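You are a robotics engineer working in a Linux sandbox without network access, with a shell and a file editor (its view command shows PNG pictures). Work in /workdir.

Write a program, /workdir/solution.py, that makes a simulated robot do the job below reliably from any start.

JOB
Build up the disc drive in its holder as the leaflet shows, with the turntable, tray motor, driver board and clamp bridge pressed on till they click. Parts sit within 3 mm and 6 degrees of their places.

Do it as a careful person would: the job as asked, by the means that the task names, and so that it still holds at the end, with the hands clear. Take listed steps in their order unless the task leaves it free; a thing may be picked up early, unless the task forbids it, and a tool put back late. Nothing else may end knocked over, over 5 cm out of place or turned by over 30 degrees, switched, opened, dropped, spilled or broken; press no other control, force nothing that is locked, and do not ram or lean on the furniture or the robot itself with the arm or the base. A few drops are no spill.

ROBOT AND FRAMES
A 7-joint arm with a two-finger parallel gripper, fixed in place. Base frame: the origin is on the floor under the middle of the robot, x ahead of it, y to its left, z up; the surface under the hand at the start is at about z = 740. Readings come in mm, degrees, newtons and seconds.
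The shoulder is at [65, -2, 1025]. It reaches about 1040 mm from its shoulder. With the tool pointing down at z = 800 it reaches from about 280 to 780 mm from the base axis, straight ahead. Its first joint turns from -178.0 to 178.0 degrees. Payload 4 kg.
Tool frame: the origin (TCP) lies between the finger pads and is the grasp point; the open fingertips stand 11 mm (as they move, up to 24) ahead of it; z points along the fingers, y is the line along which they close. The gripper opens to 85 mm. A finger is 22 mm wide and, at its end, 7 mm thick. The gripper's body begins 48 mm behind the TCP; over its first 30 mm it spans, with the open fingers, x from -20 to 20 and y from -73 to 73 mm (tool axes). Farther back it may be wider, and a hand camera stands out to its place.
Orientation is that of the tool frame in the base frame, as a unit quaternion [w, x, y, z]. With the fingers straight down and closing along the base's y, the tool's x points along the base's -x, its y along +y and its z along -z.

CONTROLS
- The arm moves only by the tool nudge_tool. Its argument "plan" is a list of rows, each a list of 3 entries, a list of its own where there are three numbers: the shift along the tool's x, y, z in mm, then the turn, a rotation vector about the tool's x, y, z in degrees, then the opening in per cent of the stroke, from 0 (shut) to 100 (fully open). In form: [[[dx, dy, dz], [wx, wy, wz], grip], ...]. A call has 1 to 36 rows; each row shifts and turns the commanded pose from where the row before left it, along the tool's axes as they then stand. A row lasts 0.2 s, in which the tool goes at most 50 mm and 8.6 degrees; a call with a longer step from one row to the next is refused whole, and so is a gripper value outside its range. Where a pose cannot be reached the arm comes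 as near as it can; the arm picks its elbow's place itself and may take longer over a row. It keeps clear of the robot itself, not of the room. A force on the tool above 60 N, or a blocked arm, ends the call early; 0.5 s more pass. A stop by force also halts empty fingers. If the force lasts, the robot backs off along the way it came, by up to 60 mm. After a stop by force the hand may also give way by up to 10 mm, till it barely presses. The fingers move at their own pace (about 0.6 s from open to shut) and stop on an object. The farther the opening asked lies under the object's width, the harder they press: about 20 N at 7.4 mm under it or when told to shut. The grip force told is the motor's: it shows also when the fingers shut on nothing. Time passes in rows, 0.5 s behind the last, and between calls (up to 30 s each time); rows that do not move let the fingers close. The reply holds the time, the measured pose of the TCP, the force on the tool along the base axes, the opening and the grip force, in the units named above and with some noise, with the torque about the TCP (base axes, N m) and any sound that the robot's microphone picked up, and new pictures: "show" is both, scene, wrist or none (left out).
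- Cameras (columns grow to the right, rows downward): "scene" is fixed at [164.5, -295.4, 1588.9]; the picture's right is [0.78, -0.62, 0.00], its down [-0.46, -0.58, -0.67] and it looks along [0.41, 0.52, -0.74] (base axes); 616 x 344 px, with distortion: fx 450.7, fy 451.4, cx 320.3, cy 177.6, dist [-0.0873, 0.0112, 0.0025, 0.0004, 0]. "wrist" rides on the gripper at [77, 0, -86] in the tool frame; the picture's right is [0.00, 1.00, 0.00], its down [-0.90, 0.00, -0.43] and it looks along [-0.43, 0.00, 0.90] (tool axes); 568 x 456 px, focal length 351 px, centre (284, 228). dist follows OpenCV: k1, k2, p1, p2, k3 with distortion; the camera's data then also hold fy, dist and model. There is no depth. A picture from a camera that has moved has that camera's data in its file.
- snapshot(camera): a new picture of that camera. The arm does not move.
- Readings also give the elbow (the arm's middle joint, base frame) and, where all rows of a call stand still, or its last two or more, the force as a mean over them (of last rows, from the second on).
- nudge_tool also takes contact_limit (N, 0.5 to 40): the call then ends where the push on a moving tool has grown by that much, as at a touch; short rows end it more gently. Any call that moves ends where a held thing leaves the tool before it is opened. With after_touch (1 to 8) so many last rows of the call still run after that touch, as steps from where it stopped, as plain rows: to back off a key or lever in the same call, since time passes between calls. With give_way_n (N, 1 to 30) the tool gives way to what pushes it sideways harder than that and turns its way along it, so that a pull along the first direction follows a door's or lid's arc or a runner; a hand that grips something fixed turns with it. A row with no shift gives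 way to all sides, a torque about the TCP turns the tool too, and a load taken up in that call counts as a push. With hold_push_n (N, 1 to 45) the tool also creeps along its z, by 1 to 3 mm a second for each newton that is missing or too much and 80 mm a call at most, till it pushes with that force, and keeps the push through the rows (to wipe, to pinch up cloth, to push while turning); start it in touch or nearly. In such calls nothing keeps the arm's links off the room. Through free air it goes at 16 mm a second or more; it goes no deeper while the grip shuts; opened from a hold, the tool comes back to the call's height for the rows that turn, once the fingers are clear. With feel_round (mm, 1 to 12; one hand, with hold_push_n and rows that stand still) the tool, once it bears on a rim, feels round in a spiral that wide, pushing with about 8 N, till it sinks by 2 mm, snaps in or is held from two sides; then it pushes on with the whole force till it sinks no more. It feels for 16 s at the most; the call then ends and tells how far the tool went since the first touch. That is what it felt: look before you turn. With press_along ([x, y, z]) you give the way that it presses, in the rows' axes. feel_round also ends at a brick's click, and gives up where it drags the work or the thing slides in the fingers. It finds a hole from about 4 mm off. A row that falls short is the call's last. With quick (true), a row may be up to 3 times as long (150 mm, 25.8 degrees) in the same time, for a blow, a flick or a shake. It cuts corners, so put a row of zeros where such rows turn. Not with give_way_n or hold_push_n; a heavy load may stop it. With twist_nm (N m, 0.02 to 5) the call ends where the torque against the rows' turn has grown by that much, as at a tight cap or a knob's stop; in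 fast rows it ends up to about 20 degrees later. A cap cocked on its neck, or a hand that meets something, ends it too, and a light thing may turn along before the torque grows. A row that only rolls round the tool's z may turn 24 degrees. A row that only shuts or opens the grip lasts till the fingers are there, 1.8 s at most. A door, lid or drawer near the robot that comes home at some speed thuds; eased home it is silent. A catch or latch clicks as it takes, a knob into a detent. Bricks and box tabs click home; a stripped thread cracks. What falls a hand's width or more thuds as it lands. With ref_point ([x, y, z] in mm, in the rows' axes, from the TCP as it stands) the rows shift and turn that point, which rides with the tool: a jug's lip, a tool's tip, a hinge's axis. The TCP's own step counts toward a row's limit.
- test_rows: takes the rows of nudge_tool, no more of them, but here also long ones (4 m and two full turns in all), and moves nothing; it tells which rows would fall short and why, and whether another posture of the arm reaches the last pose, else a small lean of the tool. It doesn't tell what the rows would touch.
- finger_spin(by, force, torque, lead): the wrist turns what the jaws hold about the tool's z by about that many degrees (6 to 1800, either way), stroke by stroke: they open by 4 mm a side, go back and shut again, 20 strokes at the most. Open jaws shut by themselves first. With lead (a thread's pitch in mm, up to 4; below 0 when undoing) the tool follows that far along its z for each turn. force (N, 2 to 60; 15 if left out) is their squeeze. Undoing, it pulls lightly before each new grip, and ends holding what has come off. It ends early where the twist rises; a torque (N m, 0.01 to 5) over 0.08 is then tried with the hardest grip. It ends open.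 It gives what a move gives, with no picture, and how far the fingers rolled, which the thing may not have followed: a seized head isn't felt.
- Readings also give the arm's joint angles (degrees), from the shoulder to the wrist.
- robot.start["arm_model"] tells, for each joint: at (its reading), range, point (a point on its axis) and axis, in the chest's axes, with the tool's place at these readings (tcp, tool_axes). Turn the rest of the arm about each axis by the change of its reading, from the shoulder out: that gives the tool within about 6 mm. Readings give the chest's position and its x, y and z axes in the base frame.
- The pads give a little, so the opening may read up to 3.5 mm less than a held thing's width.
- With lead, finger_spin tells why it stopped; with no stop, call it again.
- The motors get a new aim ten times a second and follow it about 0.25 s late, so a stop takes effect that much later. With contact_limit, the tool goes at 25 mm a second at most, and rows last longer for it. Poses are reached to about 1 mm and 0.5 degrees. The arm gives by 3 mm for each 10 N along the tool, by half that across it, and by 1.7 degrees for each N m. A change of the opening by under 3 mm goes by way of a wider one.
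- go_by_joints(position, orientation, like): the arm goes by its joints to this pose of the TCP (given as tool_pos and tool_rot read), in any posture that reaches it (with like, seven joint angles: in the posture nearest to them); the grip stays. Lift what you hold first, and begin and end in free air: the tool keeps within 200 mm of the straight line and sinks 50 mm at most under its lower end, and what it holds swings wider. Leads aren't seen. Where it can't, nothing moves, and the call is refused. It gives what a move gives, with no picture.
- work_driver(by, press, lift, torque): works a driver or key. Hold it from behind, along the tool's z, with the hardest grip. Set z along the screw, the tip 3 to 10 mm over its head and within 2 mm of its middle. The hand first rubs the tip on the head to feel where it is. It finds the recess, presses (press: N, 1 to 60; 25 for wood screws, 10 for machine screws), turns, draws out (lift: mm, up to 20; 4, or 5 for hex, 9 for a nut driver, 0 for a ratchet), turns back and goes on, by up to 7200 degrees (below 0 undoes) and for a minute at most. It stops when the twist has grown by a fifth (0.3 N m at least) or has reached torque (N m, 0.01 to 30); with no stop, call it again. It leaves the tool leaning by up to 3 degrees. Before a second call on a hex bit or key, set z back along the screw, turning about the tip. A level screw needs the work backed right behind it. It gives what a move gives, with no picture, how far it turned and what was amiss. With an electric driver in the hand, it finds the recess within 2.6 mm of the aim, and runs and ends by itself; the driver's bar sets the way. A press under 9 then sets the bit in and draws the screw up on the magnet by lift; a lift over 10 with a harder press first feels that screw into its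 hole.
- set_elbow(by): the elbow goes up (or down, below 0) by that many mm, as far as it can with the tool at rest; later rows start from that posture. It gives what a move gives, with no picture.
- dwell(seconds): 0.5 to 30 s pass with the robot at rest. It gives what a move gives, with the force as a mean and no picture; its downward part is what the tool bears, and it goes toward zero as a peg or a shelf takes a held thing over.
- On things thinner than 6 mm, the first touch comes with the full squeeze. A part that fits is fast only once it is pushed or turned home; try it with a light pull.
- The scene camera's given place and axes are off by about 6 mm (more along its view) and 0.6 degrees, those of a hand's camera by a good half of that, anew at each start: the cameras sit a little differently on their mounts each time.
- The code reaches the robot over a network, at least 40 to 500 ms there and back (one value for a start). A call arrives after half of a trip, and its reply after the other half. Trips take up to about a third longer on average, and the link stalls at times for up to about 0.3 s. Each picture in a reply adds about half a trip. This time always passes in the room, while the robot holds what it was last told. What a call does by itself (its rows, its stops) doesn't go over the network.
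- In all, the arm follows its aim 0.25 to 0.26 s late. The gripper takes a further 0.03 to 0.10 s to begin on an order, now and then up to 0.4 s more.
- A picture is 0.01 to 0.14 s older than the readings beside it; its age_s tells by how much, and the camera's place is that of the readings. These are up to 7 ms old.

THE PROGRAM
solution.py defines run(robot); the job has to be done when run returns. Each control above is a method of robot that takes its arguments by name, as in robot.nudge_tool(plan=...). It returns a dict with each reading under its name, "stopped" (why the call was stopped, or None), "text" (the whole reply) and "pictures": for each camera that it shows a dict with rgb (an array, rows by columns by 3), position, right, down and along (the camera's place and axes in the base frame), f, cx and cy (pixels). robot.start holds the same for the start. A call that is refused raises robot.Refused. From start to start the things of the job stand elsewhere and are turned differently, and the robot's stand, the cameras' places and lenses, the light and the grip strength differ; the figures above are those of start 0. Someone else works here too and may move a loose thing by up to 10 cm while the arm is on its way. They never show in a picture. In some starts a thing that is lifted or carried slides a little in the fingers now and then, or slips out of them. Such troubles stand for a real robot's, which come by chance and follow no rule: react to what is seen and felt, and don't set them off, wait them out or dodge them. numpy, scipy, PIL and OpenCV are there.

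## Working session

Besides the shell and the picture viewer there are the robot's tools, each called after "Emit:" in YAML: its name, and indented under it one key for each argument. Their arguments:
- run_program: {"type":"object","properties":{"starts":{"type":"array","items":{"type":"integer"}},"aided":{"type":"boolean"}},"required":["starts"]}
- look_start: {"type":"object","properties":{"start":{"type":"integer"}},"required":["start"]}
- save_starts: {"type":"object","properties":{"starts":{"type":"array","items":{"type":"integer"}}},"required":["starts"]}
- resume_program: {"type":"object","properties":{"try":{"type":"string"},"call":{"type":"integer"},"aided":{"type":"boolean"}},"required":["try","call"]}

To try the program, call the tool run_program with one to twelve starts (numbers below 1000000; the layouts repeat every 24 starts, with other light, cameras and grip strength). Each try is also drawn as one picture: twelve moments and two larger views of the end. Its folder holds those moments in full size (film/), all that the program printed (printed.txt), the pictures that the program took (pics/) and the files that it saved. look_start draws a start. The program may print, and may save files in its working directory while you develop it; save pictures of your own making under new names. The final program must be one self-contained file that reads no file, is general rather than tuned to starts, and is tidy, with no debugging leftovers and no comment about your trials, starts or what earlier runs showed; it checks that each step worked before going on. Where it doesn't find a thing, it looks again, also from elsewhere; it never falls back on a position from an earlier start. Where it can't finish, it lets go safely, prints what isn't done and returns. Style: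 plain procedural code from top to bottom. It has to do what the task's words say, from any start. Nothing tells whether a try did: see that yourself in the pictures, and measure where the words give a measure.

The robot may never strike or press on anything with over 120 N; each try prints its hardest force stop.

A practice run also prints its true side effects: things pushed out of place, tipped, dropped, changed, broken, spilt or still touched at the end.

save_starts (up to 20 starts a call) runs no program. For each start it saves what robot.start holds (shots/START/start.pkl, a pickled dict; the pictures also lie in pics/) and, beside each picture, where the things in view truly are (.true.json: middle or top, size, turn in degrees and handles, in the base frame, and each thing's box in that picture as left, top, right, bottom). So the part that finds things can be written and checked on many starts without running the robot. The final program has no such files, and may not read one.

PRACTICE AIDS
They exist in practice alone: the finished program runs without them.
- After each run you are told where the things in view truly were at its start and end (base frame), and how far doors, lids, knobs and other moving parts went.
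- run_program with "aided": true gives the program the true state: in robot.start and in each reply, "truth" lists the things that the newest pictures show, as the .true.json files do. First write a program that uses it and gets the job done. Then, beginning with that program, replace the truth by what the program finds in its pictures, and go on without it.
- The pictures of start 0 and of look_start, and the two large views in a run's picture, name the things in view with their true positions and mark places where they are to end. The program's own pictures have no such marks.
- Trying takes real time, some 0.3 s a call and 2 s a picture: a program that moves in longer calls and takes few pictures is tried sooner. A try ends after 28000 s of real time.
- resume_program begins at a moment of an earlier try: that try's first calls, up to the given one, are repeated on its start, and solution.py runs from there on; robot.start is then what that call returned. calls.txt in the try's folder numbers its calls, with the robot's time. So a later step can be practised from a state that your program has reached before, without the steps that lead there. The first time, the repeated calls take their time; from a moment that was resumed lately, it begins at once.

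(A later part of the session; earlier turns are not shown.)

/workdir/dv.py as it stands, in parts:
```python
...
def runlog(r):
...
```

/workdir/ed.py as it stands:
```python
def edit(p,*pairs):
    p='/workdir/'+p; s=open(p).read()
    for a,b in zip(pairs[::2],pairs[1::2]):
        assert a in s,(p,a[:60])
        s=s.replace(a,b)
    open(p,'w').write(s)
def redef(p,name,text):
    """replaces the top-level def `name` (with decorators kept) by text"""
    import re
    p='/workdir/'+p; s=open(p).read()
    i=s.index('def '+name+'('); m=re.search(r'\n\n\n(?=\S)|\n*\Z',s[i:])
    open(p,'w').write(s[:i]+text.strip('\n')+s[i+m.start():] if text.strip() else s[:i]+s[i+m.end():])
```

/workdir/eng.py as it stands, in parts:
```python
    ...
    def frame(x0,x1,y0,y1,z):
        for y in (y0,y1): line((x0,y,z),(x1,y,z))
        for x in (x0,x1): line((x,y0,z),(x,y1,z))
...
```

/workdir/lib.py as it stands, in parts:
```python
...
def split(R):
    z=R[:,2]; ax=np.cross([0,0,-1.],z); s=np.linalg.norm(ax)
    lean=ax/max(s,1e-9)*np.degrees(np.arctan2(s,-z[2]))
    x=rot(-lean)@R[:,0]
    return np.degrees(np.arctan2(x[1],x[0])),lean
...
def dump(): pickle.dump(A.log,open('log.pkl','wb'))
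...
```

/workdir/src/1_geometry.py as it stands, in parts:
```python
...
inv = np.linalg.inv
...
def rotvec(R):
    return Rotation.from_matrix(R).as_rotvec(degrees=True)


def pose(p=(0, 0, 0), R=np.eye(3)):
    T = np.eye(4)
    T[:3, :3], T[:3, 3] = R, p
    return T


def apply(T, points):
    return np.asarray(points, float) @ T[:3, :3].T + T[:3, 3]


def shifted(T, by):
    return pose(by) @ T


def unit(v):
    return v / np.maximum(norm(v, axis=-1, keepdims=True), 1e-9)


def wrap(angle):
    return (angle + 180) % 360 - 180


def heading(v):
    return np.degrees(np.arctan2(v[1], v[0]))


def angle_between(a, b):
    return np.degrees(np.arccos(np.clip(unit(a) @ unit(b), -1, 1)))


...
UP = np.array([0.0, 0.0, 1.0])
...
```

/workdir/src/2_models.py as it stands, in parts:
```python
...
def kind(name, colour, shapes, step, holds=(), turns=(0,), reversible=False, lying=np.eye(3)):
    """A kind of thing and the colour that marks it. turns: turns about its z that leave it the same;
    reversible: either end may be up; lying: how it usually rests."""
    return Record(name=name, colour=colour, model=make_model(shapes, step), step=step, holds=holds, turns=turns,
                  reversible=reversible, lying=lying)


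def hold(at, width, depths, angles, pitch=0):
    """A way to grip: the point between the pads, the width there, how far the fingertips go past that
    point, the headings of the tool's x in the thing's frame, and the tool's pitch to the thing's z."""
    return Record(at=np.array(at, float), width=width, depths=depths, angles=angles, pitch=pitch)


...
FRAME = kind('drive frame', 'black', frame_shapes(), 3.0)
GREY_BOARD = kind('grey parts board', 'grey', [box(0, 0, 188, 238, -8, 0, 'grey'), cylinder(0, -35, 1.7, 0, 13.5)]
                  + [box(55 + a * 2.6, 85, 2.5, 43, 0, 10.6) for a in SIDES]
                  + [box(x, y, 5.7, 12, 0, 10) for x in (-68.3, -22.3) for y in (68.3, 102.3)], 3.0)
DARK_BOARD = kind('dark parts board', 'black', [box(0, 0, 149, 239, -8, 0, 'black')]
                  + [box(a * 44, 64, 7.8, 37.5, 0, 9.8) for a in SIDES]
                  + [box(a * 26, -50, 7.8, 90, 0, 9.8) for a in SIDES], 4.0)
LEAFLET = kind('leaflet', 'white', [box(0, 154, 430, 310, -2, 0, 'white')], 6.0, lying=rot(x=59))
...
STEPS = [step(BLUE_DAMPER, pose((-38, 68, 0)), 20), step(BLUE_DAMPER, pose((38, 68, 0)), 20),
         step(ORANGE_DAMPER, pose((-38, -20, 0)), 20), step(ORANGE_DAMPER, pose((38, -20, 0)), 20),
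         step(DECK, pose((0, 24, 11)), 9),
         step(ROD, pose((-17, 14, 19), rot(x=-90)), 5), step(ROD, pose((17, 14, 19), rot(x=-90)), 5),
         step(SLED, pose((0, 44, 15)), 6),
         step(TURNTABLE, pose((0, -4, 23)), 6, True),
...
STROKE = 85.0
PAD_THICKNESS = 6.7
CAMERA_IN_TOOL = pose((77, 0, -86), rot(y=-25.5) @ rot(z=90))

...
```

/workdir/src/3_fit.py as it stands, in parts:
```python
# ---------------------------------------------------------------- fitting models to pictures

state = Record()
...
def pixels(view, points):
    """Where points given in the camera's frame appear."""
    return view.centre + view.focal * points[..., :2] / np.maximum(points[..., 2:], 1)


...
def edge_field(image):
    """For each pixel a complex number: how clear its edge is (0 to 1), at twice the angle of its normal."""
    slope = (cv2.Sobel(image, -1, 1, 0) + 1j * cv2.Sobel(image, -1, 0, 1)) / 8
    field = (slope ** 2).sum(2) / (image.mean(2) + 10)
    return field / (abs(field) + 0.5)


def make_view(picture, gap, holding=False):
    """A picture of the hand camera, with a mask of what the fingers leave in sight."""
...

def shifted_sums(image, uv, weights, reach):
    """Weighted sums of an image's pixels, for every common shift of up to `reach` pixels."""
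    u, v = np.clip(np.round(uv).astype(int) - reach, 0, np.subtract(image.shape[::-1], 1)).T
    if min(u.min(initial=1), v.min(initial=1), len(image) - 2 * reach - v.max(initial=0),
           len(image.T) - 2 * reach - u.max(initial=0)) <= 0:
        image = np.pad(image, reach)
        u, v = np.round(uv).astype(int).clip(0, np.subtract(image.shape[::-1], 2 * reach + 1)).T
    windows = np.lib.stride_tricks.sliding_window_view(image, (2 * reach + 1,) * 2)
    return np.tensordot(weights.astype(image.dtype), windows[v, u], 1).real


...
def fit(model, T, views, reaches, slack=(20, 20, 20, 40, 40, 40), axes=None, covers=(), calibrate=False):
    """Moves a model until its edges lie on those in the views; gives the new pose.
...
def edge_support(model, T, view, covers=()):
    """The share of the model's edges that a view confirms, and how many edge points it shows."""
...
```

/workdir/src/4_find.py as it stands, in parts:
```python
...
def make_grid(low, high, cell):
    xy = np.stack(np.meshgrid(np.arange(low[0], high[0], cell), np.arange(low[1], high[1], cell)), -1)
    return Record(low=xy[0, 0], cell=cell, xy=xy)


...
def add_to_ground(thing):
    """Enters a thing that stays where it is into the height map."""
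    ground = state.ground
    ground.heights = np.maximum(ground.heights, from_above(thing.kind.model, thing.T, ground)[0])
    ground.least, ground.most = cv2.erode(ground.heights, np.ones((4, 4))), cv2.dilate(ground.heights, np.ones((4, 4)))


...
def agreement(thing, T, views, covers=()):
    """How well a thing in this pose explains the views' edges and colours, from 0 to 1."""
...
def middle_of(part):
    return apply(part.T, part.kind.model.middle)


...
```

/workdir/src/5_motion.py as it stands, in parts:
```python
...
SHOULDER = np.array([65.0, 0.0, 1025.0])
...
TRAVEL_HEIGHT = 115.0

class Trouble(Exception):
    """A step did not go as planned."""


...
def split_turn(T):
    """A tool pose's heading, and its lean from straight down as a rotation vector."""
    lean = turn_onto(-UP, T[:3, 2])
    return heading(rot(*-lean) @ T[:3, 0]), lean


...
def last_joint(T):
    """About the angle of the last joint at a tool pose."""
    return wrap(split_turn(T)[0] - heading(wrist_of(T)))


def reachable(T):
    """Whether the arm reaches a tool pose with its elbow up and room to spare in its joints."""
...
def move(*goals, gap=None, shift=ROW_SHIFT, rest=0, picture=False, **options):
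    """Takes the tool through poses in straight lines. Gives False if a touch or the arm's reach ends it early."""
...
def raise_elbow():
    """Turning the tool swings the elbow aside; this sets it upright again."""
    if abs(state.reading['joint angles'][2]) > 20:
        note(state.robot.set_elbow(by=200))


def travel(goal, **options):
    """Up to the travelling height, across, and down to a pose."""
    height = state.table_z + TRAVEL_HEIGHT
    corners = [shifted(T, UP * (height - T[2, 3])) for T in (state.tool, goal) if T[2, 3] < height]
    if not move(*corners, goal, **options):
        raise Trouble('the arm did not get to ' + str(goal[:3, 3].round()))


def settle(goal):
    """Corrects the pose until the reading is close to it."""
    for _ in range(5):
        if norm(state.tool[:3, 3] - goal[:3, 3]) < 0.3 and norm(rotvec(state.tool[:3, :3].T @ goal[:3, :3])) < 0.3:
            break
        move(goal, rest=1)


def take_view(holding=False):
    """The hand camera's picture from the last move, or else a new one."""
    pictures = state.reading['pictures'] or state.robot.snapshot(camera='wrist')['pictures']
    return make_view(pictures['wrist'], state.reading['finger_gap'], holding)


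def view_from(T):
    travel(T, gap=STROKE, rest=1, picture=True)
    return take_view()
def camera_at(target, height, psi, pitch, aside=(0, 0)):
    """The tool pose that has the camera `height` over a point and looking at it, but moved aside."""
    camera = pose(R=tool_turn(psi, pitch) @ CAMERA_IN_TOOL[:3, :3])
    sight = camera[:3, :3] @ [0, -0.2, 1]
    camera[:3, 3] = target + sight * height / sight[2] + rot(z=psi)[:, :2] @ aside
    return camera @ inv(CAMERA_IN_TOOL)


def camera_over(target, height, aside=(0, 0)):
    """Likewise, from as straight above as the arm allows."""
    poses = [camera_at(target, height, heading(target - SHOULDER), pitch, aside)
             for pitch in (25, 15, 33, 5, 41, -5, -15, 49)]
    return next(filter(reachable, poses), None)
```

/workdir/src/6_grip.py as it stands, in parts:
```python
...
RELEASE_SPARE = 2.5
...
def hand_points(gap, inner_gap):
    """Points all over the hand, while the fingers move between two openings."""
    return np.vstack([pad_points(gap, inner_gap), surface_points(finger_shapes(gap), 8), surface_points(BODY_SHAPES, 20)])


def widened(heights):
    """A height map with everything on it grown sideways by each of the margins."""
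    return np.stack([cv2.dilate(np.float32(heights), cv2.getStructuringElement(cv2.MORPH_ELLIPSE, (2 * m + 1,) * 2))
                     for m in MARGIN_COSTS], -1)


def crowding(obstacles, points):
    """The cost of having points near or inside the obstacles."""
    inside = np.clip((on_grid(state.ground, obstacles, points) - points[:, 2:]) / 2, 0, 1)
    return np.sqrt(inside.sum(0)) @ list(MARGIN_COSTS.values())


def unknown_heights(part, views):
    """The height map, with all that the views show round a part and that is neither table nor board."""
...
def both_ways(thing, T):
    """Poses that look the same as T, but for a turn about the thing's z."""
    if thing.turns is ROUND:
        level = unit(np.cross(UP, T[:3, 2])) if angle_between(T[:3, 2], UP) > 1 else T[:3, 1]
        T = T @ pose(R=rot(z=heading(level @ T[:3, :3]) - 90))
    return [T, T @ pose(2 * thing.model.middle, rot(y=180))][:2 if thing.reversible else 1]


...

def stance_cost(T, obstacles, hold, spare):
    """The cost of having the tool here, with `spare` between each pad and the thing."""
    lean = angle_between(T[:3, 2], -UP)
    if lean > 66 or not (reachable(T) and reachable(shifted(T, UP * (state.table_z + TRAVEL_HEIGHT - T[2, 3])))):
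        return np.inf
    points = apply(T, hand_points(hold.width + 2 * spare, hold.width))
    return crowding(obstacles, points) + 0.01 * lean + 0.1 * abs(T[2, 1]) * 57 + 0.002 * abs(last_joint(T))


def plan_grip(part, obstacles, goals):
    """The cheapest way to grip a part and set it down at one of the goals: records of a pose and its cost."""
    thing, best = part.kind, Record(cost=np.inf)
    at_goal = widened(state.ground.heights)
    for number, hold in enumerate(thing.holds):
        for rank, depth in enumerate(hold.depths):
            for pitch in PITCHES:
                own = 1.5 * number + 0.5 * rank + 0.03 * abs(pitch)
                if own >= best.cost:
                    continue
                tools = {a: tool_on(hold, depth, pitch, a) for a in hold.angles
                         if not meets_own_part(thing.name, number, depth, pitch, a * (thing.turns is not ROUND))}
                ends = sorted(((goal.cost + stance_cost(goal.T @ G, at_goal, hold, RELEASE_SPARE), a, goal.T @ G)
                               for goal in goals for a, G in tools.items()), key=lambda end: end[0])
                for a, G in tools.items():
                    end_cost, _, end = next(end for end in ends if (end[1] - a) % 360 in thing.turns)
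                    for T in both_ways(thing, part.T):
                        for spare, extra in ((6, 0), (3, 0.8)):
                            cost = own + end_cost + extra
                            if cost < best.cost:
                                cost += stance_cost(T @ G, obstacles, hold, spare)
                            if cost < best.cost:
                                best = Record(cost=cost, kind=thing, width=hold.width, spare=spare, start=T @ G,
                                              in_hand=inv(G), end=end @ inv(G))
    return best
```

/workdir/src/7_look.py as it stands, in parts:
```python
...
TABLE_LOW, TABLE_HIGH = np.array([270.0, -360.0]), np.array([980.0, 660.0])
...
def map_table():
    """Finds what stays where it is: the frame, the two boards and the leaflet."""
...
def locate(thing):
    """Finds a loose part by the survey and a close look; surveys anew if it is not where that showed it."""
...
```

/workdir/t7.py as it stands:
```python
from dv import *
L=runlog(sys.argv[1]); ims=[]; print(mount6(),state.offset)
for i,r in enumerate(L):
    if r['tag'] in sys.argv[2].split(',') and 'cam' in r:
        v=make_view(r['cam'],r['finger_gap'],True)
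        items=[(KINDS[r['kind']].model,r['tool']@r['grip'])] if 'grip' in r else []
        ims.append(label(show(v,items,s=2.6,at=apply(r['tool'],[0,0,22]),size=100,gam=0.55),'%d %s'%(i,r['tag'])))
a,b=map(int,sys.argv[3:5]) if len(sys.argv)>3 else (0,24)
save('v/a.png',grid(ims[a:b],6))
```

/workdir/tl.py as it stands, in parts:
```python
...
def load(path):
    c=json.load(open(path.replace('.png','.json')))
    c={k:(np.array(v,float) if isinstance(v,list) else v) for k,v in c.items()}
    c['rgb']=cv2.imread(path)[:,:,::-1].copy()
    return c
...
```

```bash
cd /workdir; export OMP_NUM_THREADS=1 OPENBLAS_NUM_THREADS=1; python - <<'E'
from ed import *
redef('src/3_fit.py','shifted_sums','''
def shifted_sums(image, uv, weights, reach):
    """Weighted sums of an image's pixels, for every common shift of up to `reach` pixels."""
    windows = np.lib.stride_tricks.sliding_window_view(image, (2 * reach + 1,) * 2)
    u, v = np.round(uv).astype(int).T - reach
    inside = (u >= 0) & (v >= 0) & (u < windows.shape[1]) & (v < windows.shape[0])
    return np.tensordot(weights[inside].astype(image.dtype), windows[v[inside], u[inside]], 1).real
''')
edit('src/2_models.py','pose((77, 0, -86)','pose((76.8, 0, -86)')
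redef('src/5_motion.py','take_view','''
def take_view(holding=False):
    """The hand camera's picture from the last move. Its given place is set against the tool's reading."""
    picture = state.reading['pictures']['wrist']
    state.offsets.append(picture['position'] - apply(state.tool, CAMERA_IN_TOOL[:3, 3]))
    state.offset = np.mean(state.offsets, 0)
    return make_view(picture, state.reading['finger_gap'], holding)
''')
edit('src/5_motion.py','''        raise Trouble('the arm did not get to ' + str(goal[:3, 3].round()))''','''        raise Mishap('the arm was stopped on its way')''',
'''class Trouble(Exception):
    """A step did not go as planned."""''','''class Mishap(Exception):
    """Something did not go as planned; the step can be tried again."""


class Trouble(Exception):
    """A step cannot be done."""''')
edit('src/6_grip.py','''    if lean > 66 or not (reachable(T) and reachable(shifted(T, UP * (state.table_z + TRAVEL_HEIGHT - T[2, 3])))):
        return np.inf
    points = apply(T, hand_points(hold.width + 2 * spare, hold.width))
    return crowding(obstacles, points) + 0.01 * lean + 0.1 * abs(T[2, 1]) * 57 + 0.002 * abs(last_joint(T))''',
'''    if lean > 66:
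        return np.inf
    points = apply(T, hand_points(hold.width + 2 * spare, hold.width))
    cost = crowding(obstacles, points) + 0.01 * lean + 6 * abs(T[2, 1]) + 0.002 * abs(wrap(heading(T[:3, 0]) - heading(T[:3, 3])))
    if cost < limit and reachable(T) and reachable(shifted(T, UP * (state.table_z + TRAVEL_HEIGHT - T[2, 3]))):
        return cost
    return np.inf''','def stance_cost(T, obstacles, hold, spare):','def stance_cost(T, obstacles, hold, spare, limit):',
"lean = angle_between(T[:3, 2], -UP)","lean = np.degrees(np.arccos(np.clip(-T[2, 2], -1, 1)))",
"hold, RELEASE_SPARE), a,","hold, RELEASE_SPARE, best.cost - own), a,","obstacles, hold, spare)\n                            if","obstacles, hold, spare, best.cost - cost)\n                            if")
E
cat > src/8_job.py <<'E'
# ---------------------------------------------------------------- handling the parts

def check_held(grip):
    if not max(grip.width - 5, 1.5) < state.reading['finger_gap'] < grip.width + 5:
        raise Mishap('the %s is not between the fingers' % grip.kind.name)


def pick(part, grip):
    """Grips a part and lifts it."""
    T = grip.start
    back = unit(UP - T[:3, 1] * T[2, 1])
    travel(shifted(T, back * 30), gap=grip.width + 2 * grip.spare, rest=2, picture=True)
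    view = take_view()
    seen = agreement(part.kind, part.T, [view], state.covers)
    say('before grip', seen); keep('before', kind=part.kind.name, T=part.T)
    move(shifted(T, back * 18), shift=10)
    settle(shifted(T, back * 18))
    free = move(T, shift=4, contact_limit=4)
    settle(T) if free else None
    say('down', free, T[:3, 3] - state.tool[:3, 3])
    move(gap=0, rest=4, picture=True)
    say('shut', state.reading['finger_gap'], state.reading['finger_force'], state.reading['force'])
    grip.in_hand = inv(state.tool) @ T @ grip.in_hand
    keep('shut', grip=grip.in_hand, kind=grip.kind.name)
    check_held(grip)
    move(shifted(state.tool, UP * 30), shift=6, rest=1, picture=True)
    keep('hand', grip=grip.in_hand, kind=grip.kind.name)
    check_held(grip)


def look_in_hand(grip):
    view = take_view(True)
    T = state.tool @ grip.in_hand
    axes = pose(apply(T, grip.kind.model.middle), state.tool[:3, :3])
    fitted = fit(grip.kind.model, T, [view], (5, 4, 3, 2, 1.5), (0.7, 0.3, 0.1, 0.3, 0.3, 0.5), axes)
    change = inv(axes) @ fitted @ inv(T) @ axes
    say('in hand', state.reading['finger_gap'], edge_support(grip.kind.model, T, view), edge_support(grip.kind.model, fitted, view), change[:3, 3], rotvec(change[:3, :3]))
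    keep('hand', grip=grip.in_hand, kind=grip.kind.name)
    grip.in_hand = inv(state.tool) @ fitted


def place(step, grip):
    travel(shifted(grip.end @ inv(grip.in_hand), UP * (step.entry + 12)), rest=1, picture=True)
    check_held(grip)
    look_in_hand(grip)
    T = grip.end @ inv(grip.in_hand)
    move(shifted(T, UP * (step.entry + 2)), shift=5)
    settle(shifted(T, UP * (step.entry + 2)))
    zero = np.array(state.reading['force'])
    free = move(shifted(T, -UP * 4), shift=3, contact_limit=5, picture=True)
    say('lowered', free, state.tool[:3, 3] - T[:3, 3], state.reading['force'] - zero)
    keep('lowered', grip=grip.in_hand, kind=grip.kind.name)
    for push in (6, 10, 16, 24, 32) if step.clicks else (5, 5):
        move(rest=10, hold_push_n=push, picture=True)
        say('pushed', push, state.tool[:3, 3] - T[:3, 3], state.reading['force'] - zero)
        if 'click' in state.reading['text'] or state.tool[2, 3] < T[2, 3] + 1 and not step.clicks:
            break
    keep('pushed', grip=grip.in_hand, kind=grip.kind.name)
    move(shifted(state.tool, UP * 0.5), rest=1)
    move(gap=grip.width + 2 * RELEASE_SPARE, rest=4)
    move(shifted(state.tool, UP * 30), shift=8, rest=1, picture=True)
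    keep('released')


def attempt(step):
    part = locate(step.kind)
    seat = state.frame.T @ step.seat
    goals = [Record(T=T, cost=0) for T in both_ways(step.kind, seat)]
    grip = plan_grip(part, widened(unknown_heights(part, part.views)), goals)
    say(step.kind.name, part.score, middle_of(part), 'cost', grip.cost, grip.width, grip.spare, split_turn(grip.start), split_turn(grip.end @ inv(grip.in_hand)))
    pick(part, grip)
    place(step, grip)
    placed = Record(kind=step.kind, T=seat)
    for psi in (-60, 0, 60):
        view_from(camera_at(middle_of(placed), 170, heading(seat[:3, 3] - SHOULDER) + psi, 12))
        keep('seat', kind=step.kind.name, T=seat)
    state.placed.append(placed)
    state.covers.append(placed)
    add_to_ground(placed)


def install(step):
    for _ in range(3):
        try:
            return attempt(step)
        except Mishap as mishap:
            say('MISHAP', mishap)
            move(gap=state.reading['finger_gap'] + 8, rest=3)
        finally:
            raise_elbow()


def begin(robot):
    state.robot, state.gap, state.sounds, state.placed, state.offsets = robot, STROKE, '', [], []
    state.table_z = 740.0
    note(robot.start)
    map_table()
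    say('frame', state.frame.T[:3, 3], heading(state.frame.T[:3, 0]), len(state.boards))


def run(robot):
    begin(robot)
    for step in STEPS[len(state.placed):]:
        install(step)
    view_from(camera_over(state.frame.T[:3, 3], 230))
E
cat > dbg.py <<'E'


import pickle, time, os, traceback, glob
np.set_printoptions(precision=2, suppress=True, linewidth=200)
LOG = []
OUT = open('say.txt', 'w')
CALLS = [0]
def _f(v):
    if isinstance(v, (float, np.floating)): return '%.2f' % v
    if isinstance(v, tuple): return '(' + ' '.join(map(_f, v)) + ')'
    return str(v)
def say(*a):
    print('%d:%.0f/%.0f' % (CALLS[0], state.reading['time'], time.process_time()), *map(_f, a), file=OUT, flush=True)
def keep(tag, **more):
    r = state.reading
    d = {k: v for k, v in r.items() if k != 'pictures'}
    if 'wrist' in (r.get('pictures') or {}):
        d['cam'] = dict(r['pictures']['wrist']); d['cam']['rgb'] = np.asarray(d['cam']['rgb'], np.uint8)
    if LOG and LOG[-1]['time'] == d['time'] and LOG[-1]['tag'] == 'view': LOG.pop()
    d.update(tag=tag, tool=state.tool, call=CALLS[0], **pickle.loads(pickle.dumps(more))); LOG.append(d)
_view_from = view_from
def view_from(T):
    v = _view_from(T); keep('view'); return v
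_note = note
_KNOWN = ('time', 'tool_', 'force', 'moment', 'finger_', 'joint', 'elbow', 'chest', 'truth', 'mean force')
def note(reading):
    _note(reading); CALLS[0] += 1
    odd = [l[:130] for l in reading['text'].split('\n') if l and not l.startswith(_KNOWN) and 'as much as was asked' not in l]
    if odd: say('   >>', *odd)
_KINDS = {k.name: k for k in [s.kind for s in STEPS] + [FRAME, GREY_BOARD, DARK_BOARD, LEAFLET]}
class _P(pickle.Pickler):
    def persistent_id(self, o):
        if isinstance(o, Record) and hasattr(o, 'holds'): return ('kind', o.name)
        if isinstance(o, Record) and hasattr(o, 'focal'):
            return ('view', dict(given=o.given, focal=o.focal, centre=o.centre, clear=np.packbits(o.clear), image=np.uint8(o.image + 0.5)))
        if o is state.robot or o is state.reading: return ('none', None)
class _U(pickle.Unpickler):
    def persistent_load(self, p):
        if p[0] == 'kind': return _KINDS[p[1]]
        if p[0] == 'view':
            v = Record(**p[1], shades=None, maps={}); v.image = np.float32(v.image); v.clear = np.unpackbits(v.clear).reshape(v.image.shape[:2])
            v.edges = (edge_field(v.image) * v.clear).astype(np.complex64); return v
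def checkpoint():
    d = dict(vars(state)); d['ground'] = np.float32(state.ground.heights); d['calls'] = CALLS[0]
    _P(open('ck_%d.pkl' % CALLS[0], 'wb')).dump(d); say('---- checkpoint', len(state.placed))
_install = install
def install(step):
    checkpoint(); return _install(step)
_begin = begin
def begin(robot):
    if robot.start['time'] < 1:
        CALLS[0] = -1
        return _begin(robot)
    d = _U(open(open('/workdir/resume.txt').read().strip(), 'rb')).load(); vars(state).update(d)
    state.robot = robot; _note(robot.start); CALLS[0] = d['calls']
    state.ground = make_grid(TABLE_LOW - 100, TABLE_HIGH + 150, 1.0); state.ground.heights = np.float64(d['ground']); add_to_ground(state.frame)
_run = run
def run(robot):
    try:
        _run(robot)
    except Exception:
        traceback.print_exc(file=OUT); print(traceback.format_exc()[-300:])
    OUT.flush()
    pickle.dump((LOG, dict(mount=state.mount, offset=state.offset, table_z=state.table_z, shade=state.table_shade, frame=state.frame.T,
                           boards=[(b.kind.name, b.T) for b in state.boards])), open('log.pkl', 'wb'))
E
sh mk.sh dbg.py; df -h . | tail -1; du -sh runs
```

```text
/dev/vda        252G  2.4G   79G   3% /
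964M	runs
```

Emit:
run_program:
  starts: [12,17]

```text
start 12: the program ran to its end; ended at 1185 s after 537 calls; force stops 0; side effects: none; picture: runs/014_start12/film.png
truly, at the start (base frame, mm): orange damper middle [403.0, 167.0, 745.0], turned 129.0 degrees; orange damper middle [431.0, -136.0, 745.0], turned 29.0 degrees; blue damper middle [437.0, 322.0, 745.0], turned 115.0 degrees; blue damper middle [768.0, -84.0, 745.0], turned -175.0 degrees; motor deck middle [574.0, 417.0, 759.0], turned -127.0 degrees; guide rod middle [744.0, -50.0, 742.0], turned -157.0 degrees; guide rod middle [733.0, -187.0, 742.0], turned 102.0 degrees; laser sled middle [422.0, 39.0, 748.0], turned 139.0 degrees; large gear middle [728.0, 92.0, 746.0], turned 71.0 degrees; double gear middle [638.0, -18.0, 757.0], turned 57.0 degrees; disc clamper middle [655.0, -198.0, 749.0], turned 50.0 degrees; turntable middle [398.0, -222.0, 746.0], turned -77.0 degrees; tray motor middle [497.0, 21.0, 757.0], turned -75.0 degrees; driver board middle [680.0, -112.0, 762.0], turned -90.0 degrees; clamp bridge middle [683.0, 332.0, 762.0], turned -85.0 degrees; parts board middle [595.0, -55.0, 751.0], turned -90.0 degrees
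truly, at the end (base frame, mm): motor deck middle [595.0, 150.0, 768.0], turned -90.0 degrees; guide rod middle [615.0, 133.0, 767.0], turned -90.0 degrees; guide rod middle [615.0, 168.0, 767.0], turned 90.0 degrees; laser sled middle [615.0, 150.0, 771.0], turned -91.0 degrees; large gear middle [512.0, 121.0, 754.0], turned 71.0 degrees; double gear middle [512.0, 148.0, 757.0], turned -133.0 degrees; disc clamper middle [566.0, 151.0, 795.0], turned 30.0 degrees; turntable middle [567.0, 150.0, 777.0], turned -37.0 degrees; tray motor middle [512.0, 170.0, 757.0], turned 15.0 degrees; driver board middle [512.0, 195.0, 762.0], turned -90.0 degrees; clamp bridge middle [566.0, 151.0, 792.0], turned -90.0 degrees; drive frame middle [570.0, 151.0, 770.0], turned -90.0 degrees; parts board middle [595.0, -55.0, 751.0], turned -90.0 degrees; parts board middle [618.0, 327.0, 749.0], turned -85.0 degrees; disc drive leaflet middle [879.0, 167.0, 873.0], turned -91.0 degrees; white plug middle [516.0, -242.0, 746.0], turned 90.0 degrees

start 17: the program ran to its end; ended at 1254 s after 587 calls; force stops 0; side effects: none; picture: runs/014_start17/film.png
truly, at the start (base frame, mm): orange damper middle [724.0, 192.0, 745.0], turned -52.0 degrees; orange damper middle [513.0, -14.0, 753.0], turned 8.0 degrees; blue damper middle [737.0, 344.0, 745.0], turned -62.0 degrees; blue damper middle [635.0, 118.0, 753.0], turned 77.0 degrees; motor deck middle [368.0, 459.0, 764.0], turned 6.0 degrees; guide rod middle [403.0, -23.0, 742.0], turned -157.0 degrees; guide rod middle [606.0, -102.0, 742.0], turned -175.0 degrees; laser sled middle [797.0, -63.0, 748.0], turned -151.0 degrees; large gear middle [433.0, 120.0, 746.0], turned 164.0 degrees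; double gear middle [591.0, 87.0, 757.0], turned -19.0 degrees; disc clamper middle [557.0, 135.0, 757.0], turned 87.0 degrees; turntable middle [513.0, -80.0, 746.0], turned -171.0 degrees; tray motor middle [435.0, 291.0, 750.0], turned 117.0 degrees; driver board middle [680.0, -12.0, 762.0], turned -90.0 degrees; red plug middle [475.0, -156.0, 746.0], turned 90.0 degrees; white plug middle [516.0, -142.0, 746.0], turned 90.0 degrees
truly, at the end (base frame, mm): motor deck middle [594.0, 250.0, 768.0], turned -90.0 degrees; guide rod middle [614.0, 268.0, 767.0], turned -90.0 degrees; guide rod middle [614.0, 234.0, 767.0], turned -90.0 degrees; laser sled middle [613.0, 251.0, 771.0], turned -90.0 degrees; large gear middle [512.0, 221.0, 754.0], turned 153.0 degrees; double gear middle [512.0, 248.0, 758.0], turned 142.0 degrees; disc clamper middle [567.0, 251.0, 795.0], turned 77.0 degrees; tray motor middle [512.0, 270.0, 759.0], turned 178.0 degrees; driver board middle [512.0, 295.0, 762.0], turned -90.0 degrees; clamp bridge middle [566.0, 251.0, 792.0], turned -90.0 degrees; drive frame middle [570.0, 251.0, 770.0], turned -90.0 degrees; parts board middle [595.0, 45.0, 751.0], turned -90.0 degrees; parts board middle [481.0, 446.0, 749.0], turned -77.0 degrees; disc drive leaflet middle [876.0, 275.0, 873.0], turned -89.0 degrees; white plug middle [516.0, -142.0, 746.0], turned 90.0 degrees; orange plug middle [598.0, -142.0, 746.0], turned 90.0 degrees
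```

```bash
cd /workdir; grep -v -e checkpoint -e 'before grip' runs/014_start12/say.txt | cut -c1-170
```

```text
7:19/1    >> out of reach, approached as far as the arm can: row 1
28:74/21 frame [569.86 150.34 747.96] -89.94 2
31:93/24 blue damper 0.82 [767.57 -83.47 745.42] cost 4.36 14.60 6 (-30.00 [-0. -0.  0.]) (0.06 [-0.02 -0.01  0.  ])
44:113/24 down True [0.07 0.53 0.15]
45:114/25 shut 14.40 35.40 [-0.2, 0.0, -0.3]
47:120/25 in hand 14.40 (0.45 139) (0.70 151) [-0.3   0.4  -0.01] [ 0.04 -0.04 -0.  ]
52:128/25 lowered False [ 0.08 -0.6  -0.68] [0.1 2.1 0.6]
53:130/25 pushed 5 [-0.02 -0.6  -0.68] [-0.3  1.2  6. ]
60:147/25    >> out of reach, approached as far as the arm can: row 1
63:155/28 blue damper 0.72 [436.2  322.27 745.42] cost 2.43 14.60 6 (40.00 [ 0. -0.  0.]) (0.06 [-0.02 -0.01  0.  ])
76:173/28 down True [1.3  0.47 0.55]
77:175/28 shut 14.60 35.60 [0.0, 0.3, 0.0]
79:180/28 in hand 14.60 (0.35 151) (0.56 151) [-0.98 -0.29 -0.01] [-0.02 -0.02  0.01]
86:190/28 lowered True [-0.46 -0.34 -0.62] [0.4 0.7 3.9]
87:193/28 pushed 5 [-0.46 -0.34 -0.72] [-0.1  0.1  4.4]
96:216/33 orange damper 0.68 [ 430.96 -136.25  745.42] cost 3.33 14.60 6 (-20.00 [-2.74 -7.52  0.  ]) (70.06 [ 7.5  -2.74  0.  ])
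109:236/33 down True [0.13 0.38 0.34]
110:237/33 shut 14.60 35.90 [-0.2, 0.7, 1.1]
112:244/33 in hand 14.60 (0.54 151) (0.74 151) [ 0.52 -0.08  0.01] [-0.03 -0.01 -0.01]
119:252/33 lowered False [ 0.43  0.15 17.57] [-0.9  0.2  0.4]
120:255/33 pushed 5 [0.53 0.15 3.77] [-3.3 -1.3  1.3]
121:258/33 pushed 5 [0.43 0.45 0.07] [-3.1 -0.7  4.4]
130:282/37 orange damper 0.68 [402.47 166.94 745.42] cost 1.89 14.60 6 (20.00 [-0.  0.  0.]) (-59.94 [-0.02 -0.01  0.  ])
143:300/38 down True [-0.13  0.44  1.15]
144:302/38 shut 13.80 35.70 [-0.1, 1.4, -0.8]
146:308/38 in hand 13.80 (0.57 148) (0.60 150) [-0.3   0.01 -0.  ] [ 0.   -0.05  0.  ]
153:317/38 lowered False [ 0.94 -0.01 -0.31] [-1.8 -0.3  0.6]
154:320/38 pushed 5 [ 0.94 -0.01 -0.31] [-2.1  0.3  4.4]
163:349/54 motor deck 0.72 [573.67 416.48 757.94] cost 0.79 26 6 (-46.99 [-8.   -1.04  0.  ]) (-9.94 [-0.02 -0.01  0.  ])
176:372/54 down True [ 0.2  -0.06  0.72]
177:374/54 shut 25.80 35.50 [-0.2, -0.2, 0.1]
179:379/54 in hand 25.80 (0.48 480) (0.74 484) [-0.09  0.16 -0.51] [0.38 0.21 0.5 ]
186:388/54 lowered False [-0.3   0.08  0.12] [-0.3 -0.3  0.9]
187:391/54 pushed 5 [-0.4  -0.02 -0.08] [-1.4  1.6  5.2]
196:425/74 guide rod 0.39 [ 732.68 -186.48  741.86] cost 52.89 4 3 (12.56 [-0.  0.  0.]) (0.06 [ 0.   -0.01  0.  ])
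209:450/75 down True [0.48 0.22 0.1 ]
210:451/75 shut 4.10 32.00 [1.4, 0.6, 0.1]
212:457/75 in hand 4.10 (0.53 86) (0.54 86) [ 0.04 -0.09  0.  ] [ 0.   -0.    0.18]
219:466/75 lowered False [-0.03 -0.32 -0.1 ] [-0.7 -0.1 -1.2]
220:468/75 pushed 5 [ 0.17 -0.22 -0.2 ] [-2.  -0.4  4.5]
227:484/75    >> out of reach, approached as far as the arm can: row 1
230:502/92 guide rod 0.39 [744.36 -49.43 741.86] cost 0.15 4 6 (-65.95 [ 0.  0. -0.]) (0.06 [ 0.   -0.01  0.  ])
243:526/93 down True [ 0.36 -0.13  0.4 ]
244:528/93 shut 3.50 31.60 [-1.5, 0.3, 3.1]
246:533/93 in hand 3.50 (0.43 79) (0.60 78) [ 0.14 -0.33  0.01] [-0.    0.    0.14]
253:542/93 lowered False [0.47 0.64 0.19] [ 0.  -1.4 -0.2]
254:545/93 pushed 5 [0.77 0.74 0.09] [-2.3 -1.2  6.7]
263:583/119 laser sled 0.49 [421.86  39.7  747.42] cost 0.78 21.60 6 (-40.81 [ 0.  0. -0.]) (90.06 [-0.02 -0.01  0.  ])
276:608/119 down True [ 0.2  -0.36  0.34]
277:610/119 shut 22.10 36.20 [0.1, 0.2, 0.4]
279:617/120 in hand 22.10 (0.45 289) (0.47 281) [ 0.33 -0.24  0.01] [ 0.04 -0.01 -0.32]
286:626/120 lowered False [0.48 0.15 0.49] [ 0.3 -1.5  0.2]
287:628/120 pushed 5 [ 1.38 -0.15  0.59] [-1.9 -2.   6.3]
296:656/124 turntable 0.80 [ 397.76 -221.42  745.81] cost 0.01 29.20 6 (-30.01 [-0. -0.  0.]) (10.06 [-0.02 -0.01  0.  ])
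309:673/125 down True [-0.75 -0.82  0.41]
310:675/125 shut 29.80 35.20 [-0.4, 0.0, -0.2]
312:680/125 in hand 29.80 (0.39 234) (0.65 234) [ 0.   -0.72  0.  ] [-0.09  0.01 -0.  ]
319:689/125    >> heard: snap
319:689/125 lowered False [-0.53 -0.89  0.1 ] [0.3 0.6 0.9]
320:692/125 pushed 6 [ 0.37 -0.29 -0.1 ] [-2.3  0.2  7.9]
321:695/125 pushed 10 [ 0.57 -0.09 -0.1 ] [-2.1 -1.5 11. ]
322:698/125 pushed 16 [ 0.67  0.01 -0.1 ] [-6.4 -1.3 17.5]
323:700/125 pushed 24 [ 1.07  0.11 -2.5 ] [-6.3 -2.3 24.3]
324:703/125 pushed 32 [ 2.17  0.51 -7.5 ] [-8.7 -0.9 33.3]
333:727/128 large gear 0.75 [727.65  92.84 745.87] cost 0.40 13.60 6 (10.00 [-0. -0.  0.]) (10.06 [-0.02 -0.01  0.  ])
344:743/128 down True [-0.26  0.04 -0.07]
345:744/128 shut 14.00 36.40 [0.2, 0.7, 0.1]
347:749/128 in hand 14.00 (0.51 190) (0.51 190) [ 0.18  0.02 -0.  ] [ 0.03  0.01 -0.  ]
354:758/128 lowered False [ 0.34 -0.65  0.1 ] [ 1.5  0.5 -0.2]
355:761/128 pushed 5 [ 0.14 -0.65 -0.  ] [1.  1.9 3.9]
362:777/129    >> out of reach, approached as far as the arm can: row 1
365:787/141 tray motor 0.55 [496.98  21.27 757.51] cost 1.91 23.80 6 (-0.00 [ 0.  0. -0.]) (90.06 [-0.02 -0.01  0.  ])
377:811/141 down True [ 0.08 -0.23  0.09]
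378:813/141 shut 23.90 35.00 [0.6, -0.1, 0.7]
380:819/141 in hand 23.90 (0.51 176) (0.61 175) [-0.31 -0.31  0.  ] [0.05 0.02 0.  ]
387:827/141 lowered False [ 0.5  -0.67  1.11] [1.9 0.  2.1]
388:830/141 pushed 6 [ 0.5  -0.57  0.61] [0.1 0.4 3.8]
389:833/141 pushed 10 [ 0.7  -0.47  0.41] [-0.1  0.3 10.4]
390:836/141 pushed 16 [ 0.8  -0.37  0.31] [-1.9 -1.1 18. ]
391:838/141 pushed 24 [ 0.8  -0.27  0.31] [-3.9 -2.5 25.7]
392:841/141 pushed 32 [ 1.   -0.17  0.21] [-5.7 -2.7 31.5]
401:868/145 double gear 0.85 [637.81 -17.35 757.52] cost 0.62 34 6 (-80.00 [ 0. -0.  0.]) (90.06 [-0.02 -0.01  0.  ])
414:888/145 down True [-0.3  -0.15  0.4 ]
415:890/145 shut 34.50 34.50 [0.0, 0.4, 0.4]
417:898/145 in hand 34.50 (0.37 147) (0.43 147) [-0.18 -0.43 -0.  ] [-0.08 -0.04  0.  ]
424:908/145 lowered False [ 0.94 -0.64 -0.39] [-0.2 -0.5  0.9]
425:911/145 pushed 5 [ 1.04 -0.54 -0.49] [-0.7 -0.8  4.5]
434:951/164 driver board 0.69 [ 679.66 -111.98  761.96] cost 0.34 36 6 (90.23 [-0.  0.  0.]) (90.06 [-0.02 -0.01  0.  ])
447:972/165 down True [-1.15 -0.18 -0.27]
448:973/165 shut 35.80 35.90 [-0.7, 0.3, -0.8]
450:978/165 in hand 35.80 (0.48 163) (0.74 163) [-0.38  0.43 -0.  ] [-0.06  0.05  0.01]
455:985/165    >> heard: snap
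455:985/165 lowered False [-0.55 -0.77 -0.17] [2.4 2.6 1.4]
456:988/165 pushed 6 [-0.55 -0.87 -0.27] [0.6 2.6 6.6]
457:991/165 pushed 10 [-0.35 -0.87 -0.27] [ 0.   1.6 10.7]
458:994/165 pushed 16 [-0.25 -0.87 -0.27] [-2.8  0.1 16.3]
459:996/165 pushed 24 [-0.15 -0.87 -0.37] [-3.5  0.4 23.9]
460:999/165 pushed 32 [-0.15 -0.57 -2.77] [-5.3 -0.4 31.7]
469:1034/189 clamp bridge 0.63 [683.12 332.52 761.07] cost 0.43 34 6 (94.57 [-0.04 -1.2   0.  ]) (90.06 [-0.02 -0.01  0.  ])
482:1063/189 down True [0.55 0.03 0.66]
483:1065/189 shut 34.20 36.10 [-0.2, -0.1, 0.0]
485:1069/189 in hand 34.20 (0.51 464) (0.65 464) [-0.59 -0.2  -0.13] [ 0.05 -0.16 -0.06]
492:1078/190    >> heard: snap
492:1078/190 lowered False [ 0.03 -0.08 -0.82] [-0.4 -0.8  1.3]
493:1081/190 pushed 6 [-0.37 -0.08 -1.32] [-2.  -1.8  7.2]
494:1084/190 pushed 10 [-0.27 -0.08 -1.32] [-2.4 -2.7  9. ]
495:1086/190 pushed 16 [ 0.03 -0.08 -1.32] [-4.3 -4.1 16.5]
496:1089/190 pushed 24 [ 0.33  0.22 -1.32] [-5.1 -3.7 22.6]
497:1092/190 pushed 32 [  0.53   1.12 -15.32] [-7.8 -3.  26.2]
506:1131/207 disc clamper 0.68 [ 655.05 -197.    749.52] cost 0.72 26 6 (20.00 [ 0.  0. -0.]) (0.06 [-0.02 -0.01  0.  ])
519:1150/207 down True [0.15 0.   0.48]
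520:1152/207 shut 26.00 36.30 [-0.2, -0.7, 0.6]
522:1157/207 in hand 26.00 (0.53 297) (0.65 297) [-0.35 -0.11  0.02] [0.07 0.09 0.  ]
529:1166/208 lowered False [0.32 0.11 0.29] [-0.2 -1.4  1.3]
530:1168/208 pushed 5 [0.42 0.21 0.19] [-2.2 -0.7  5.6]
```

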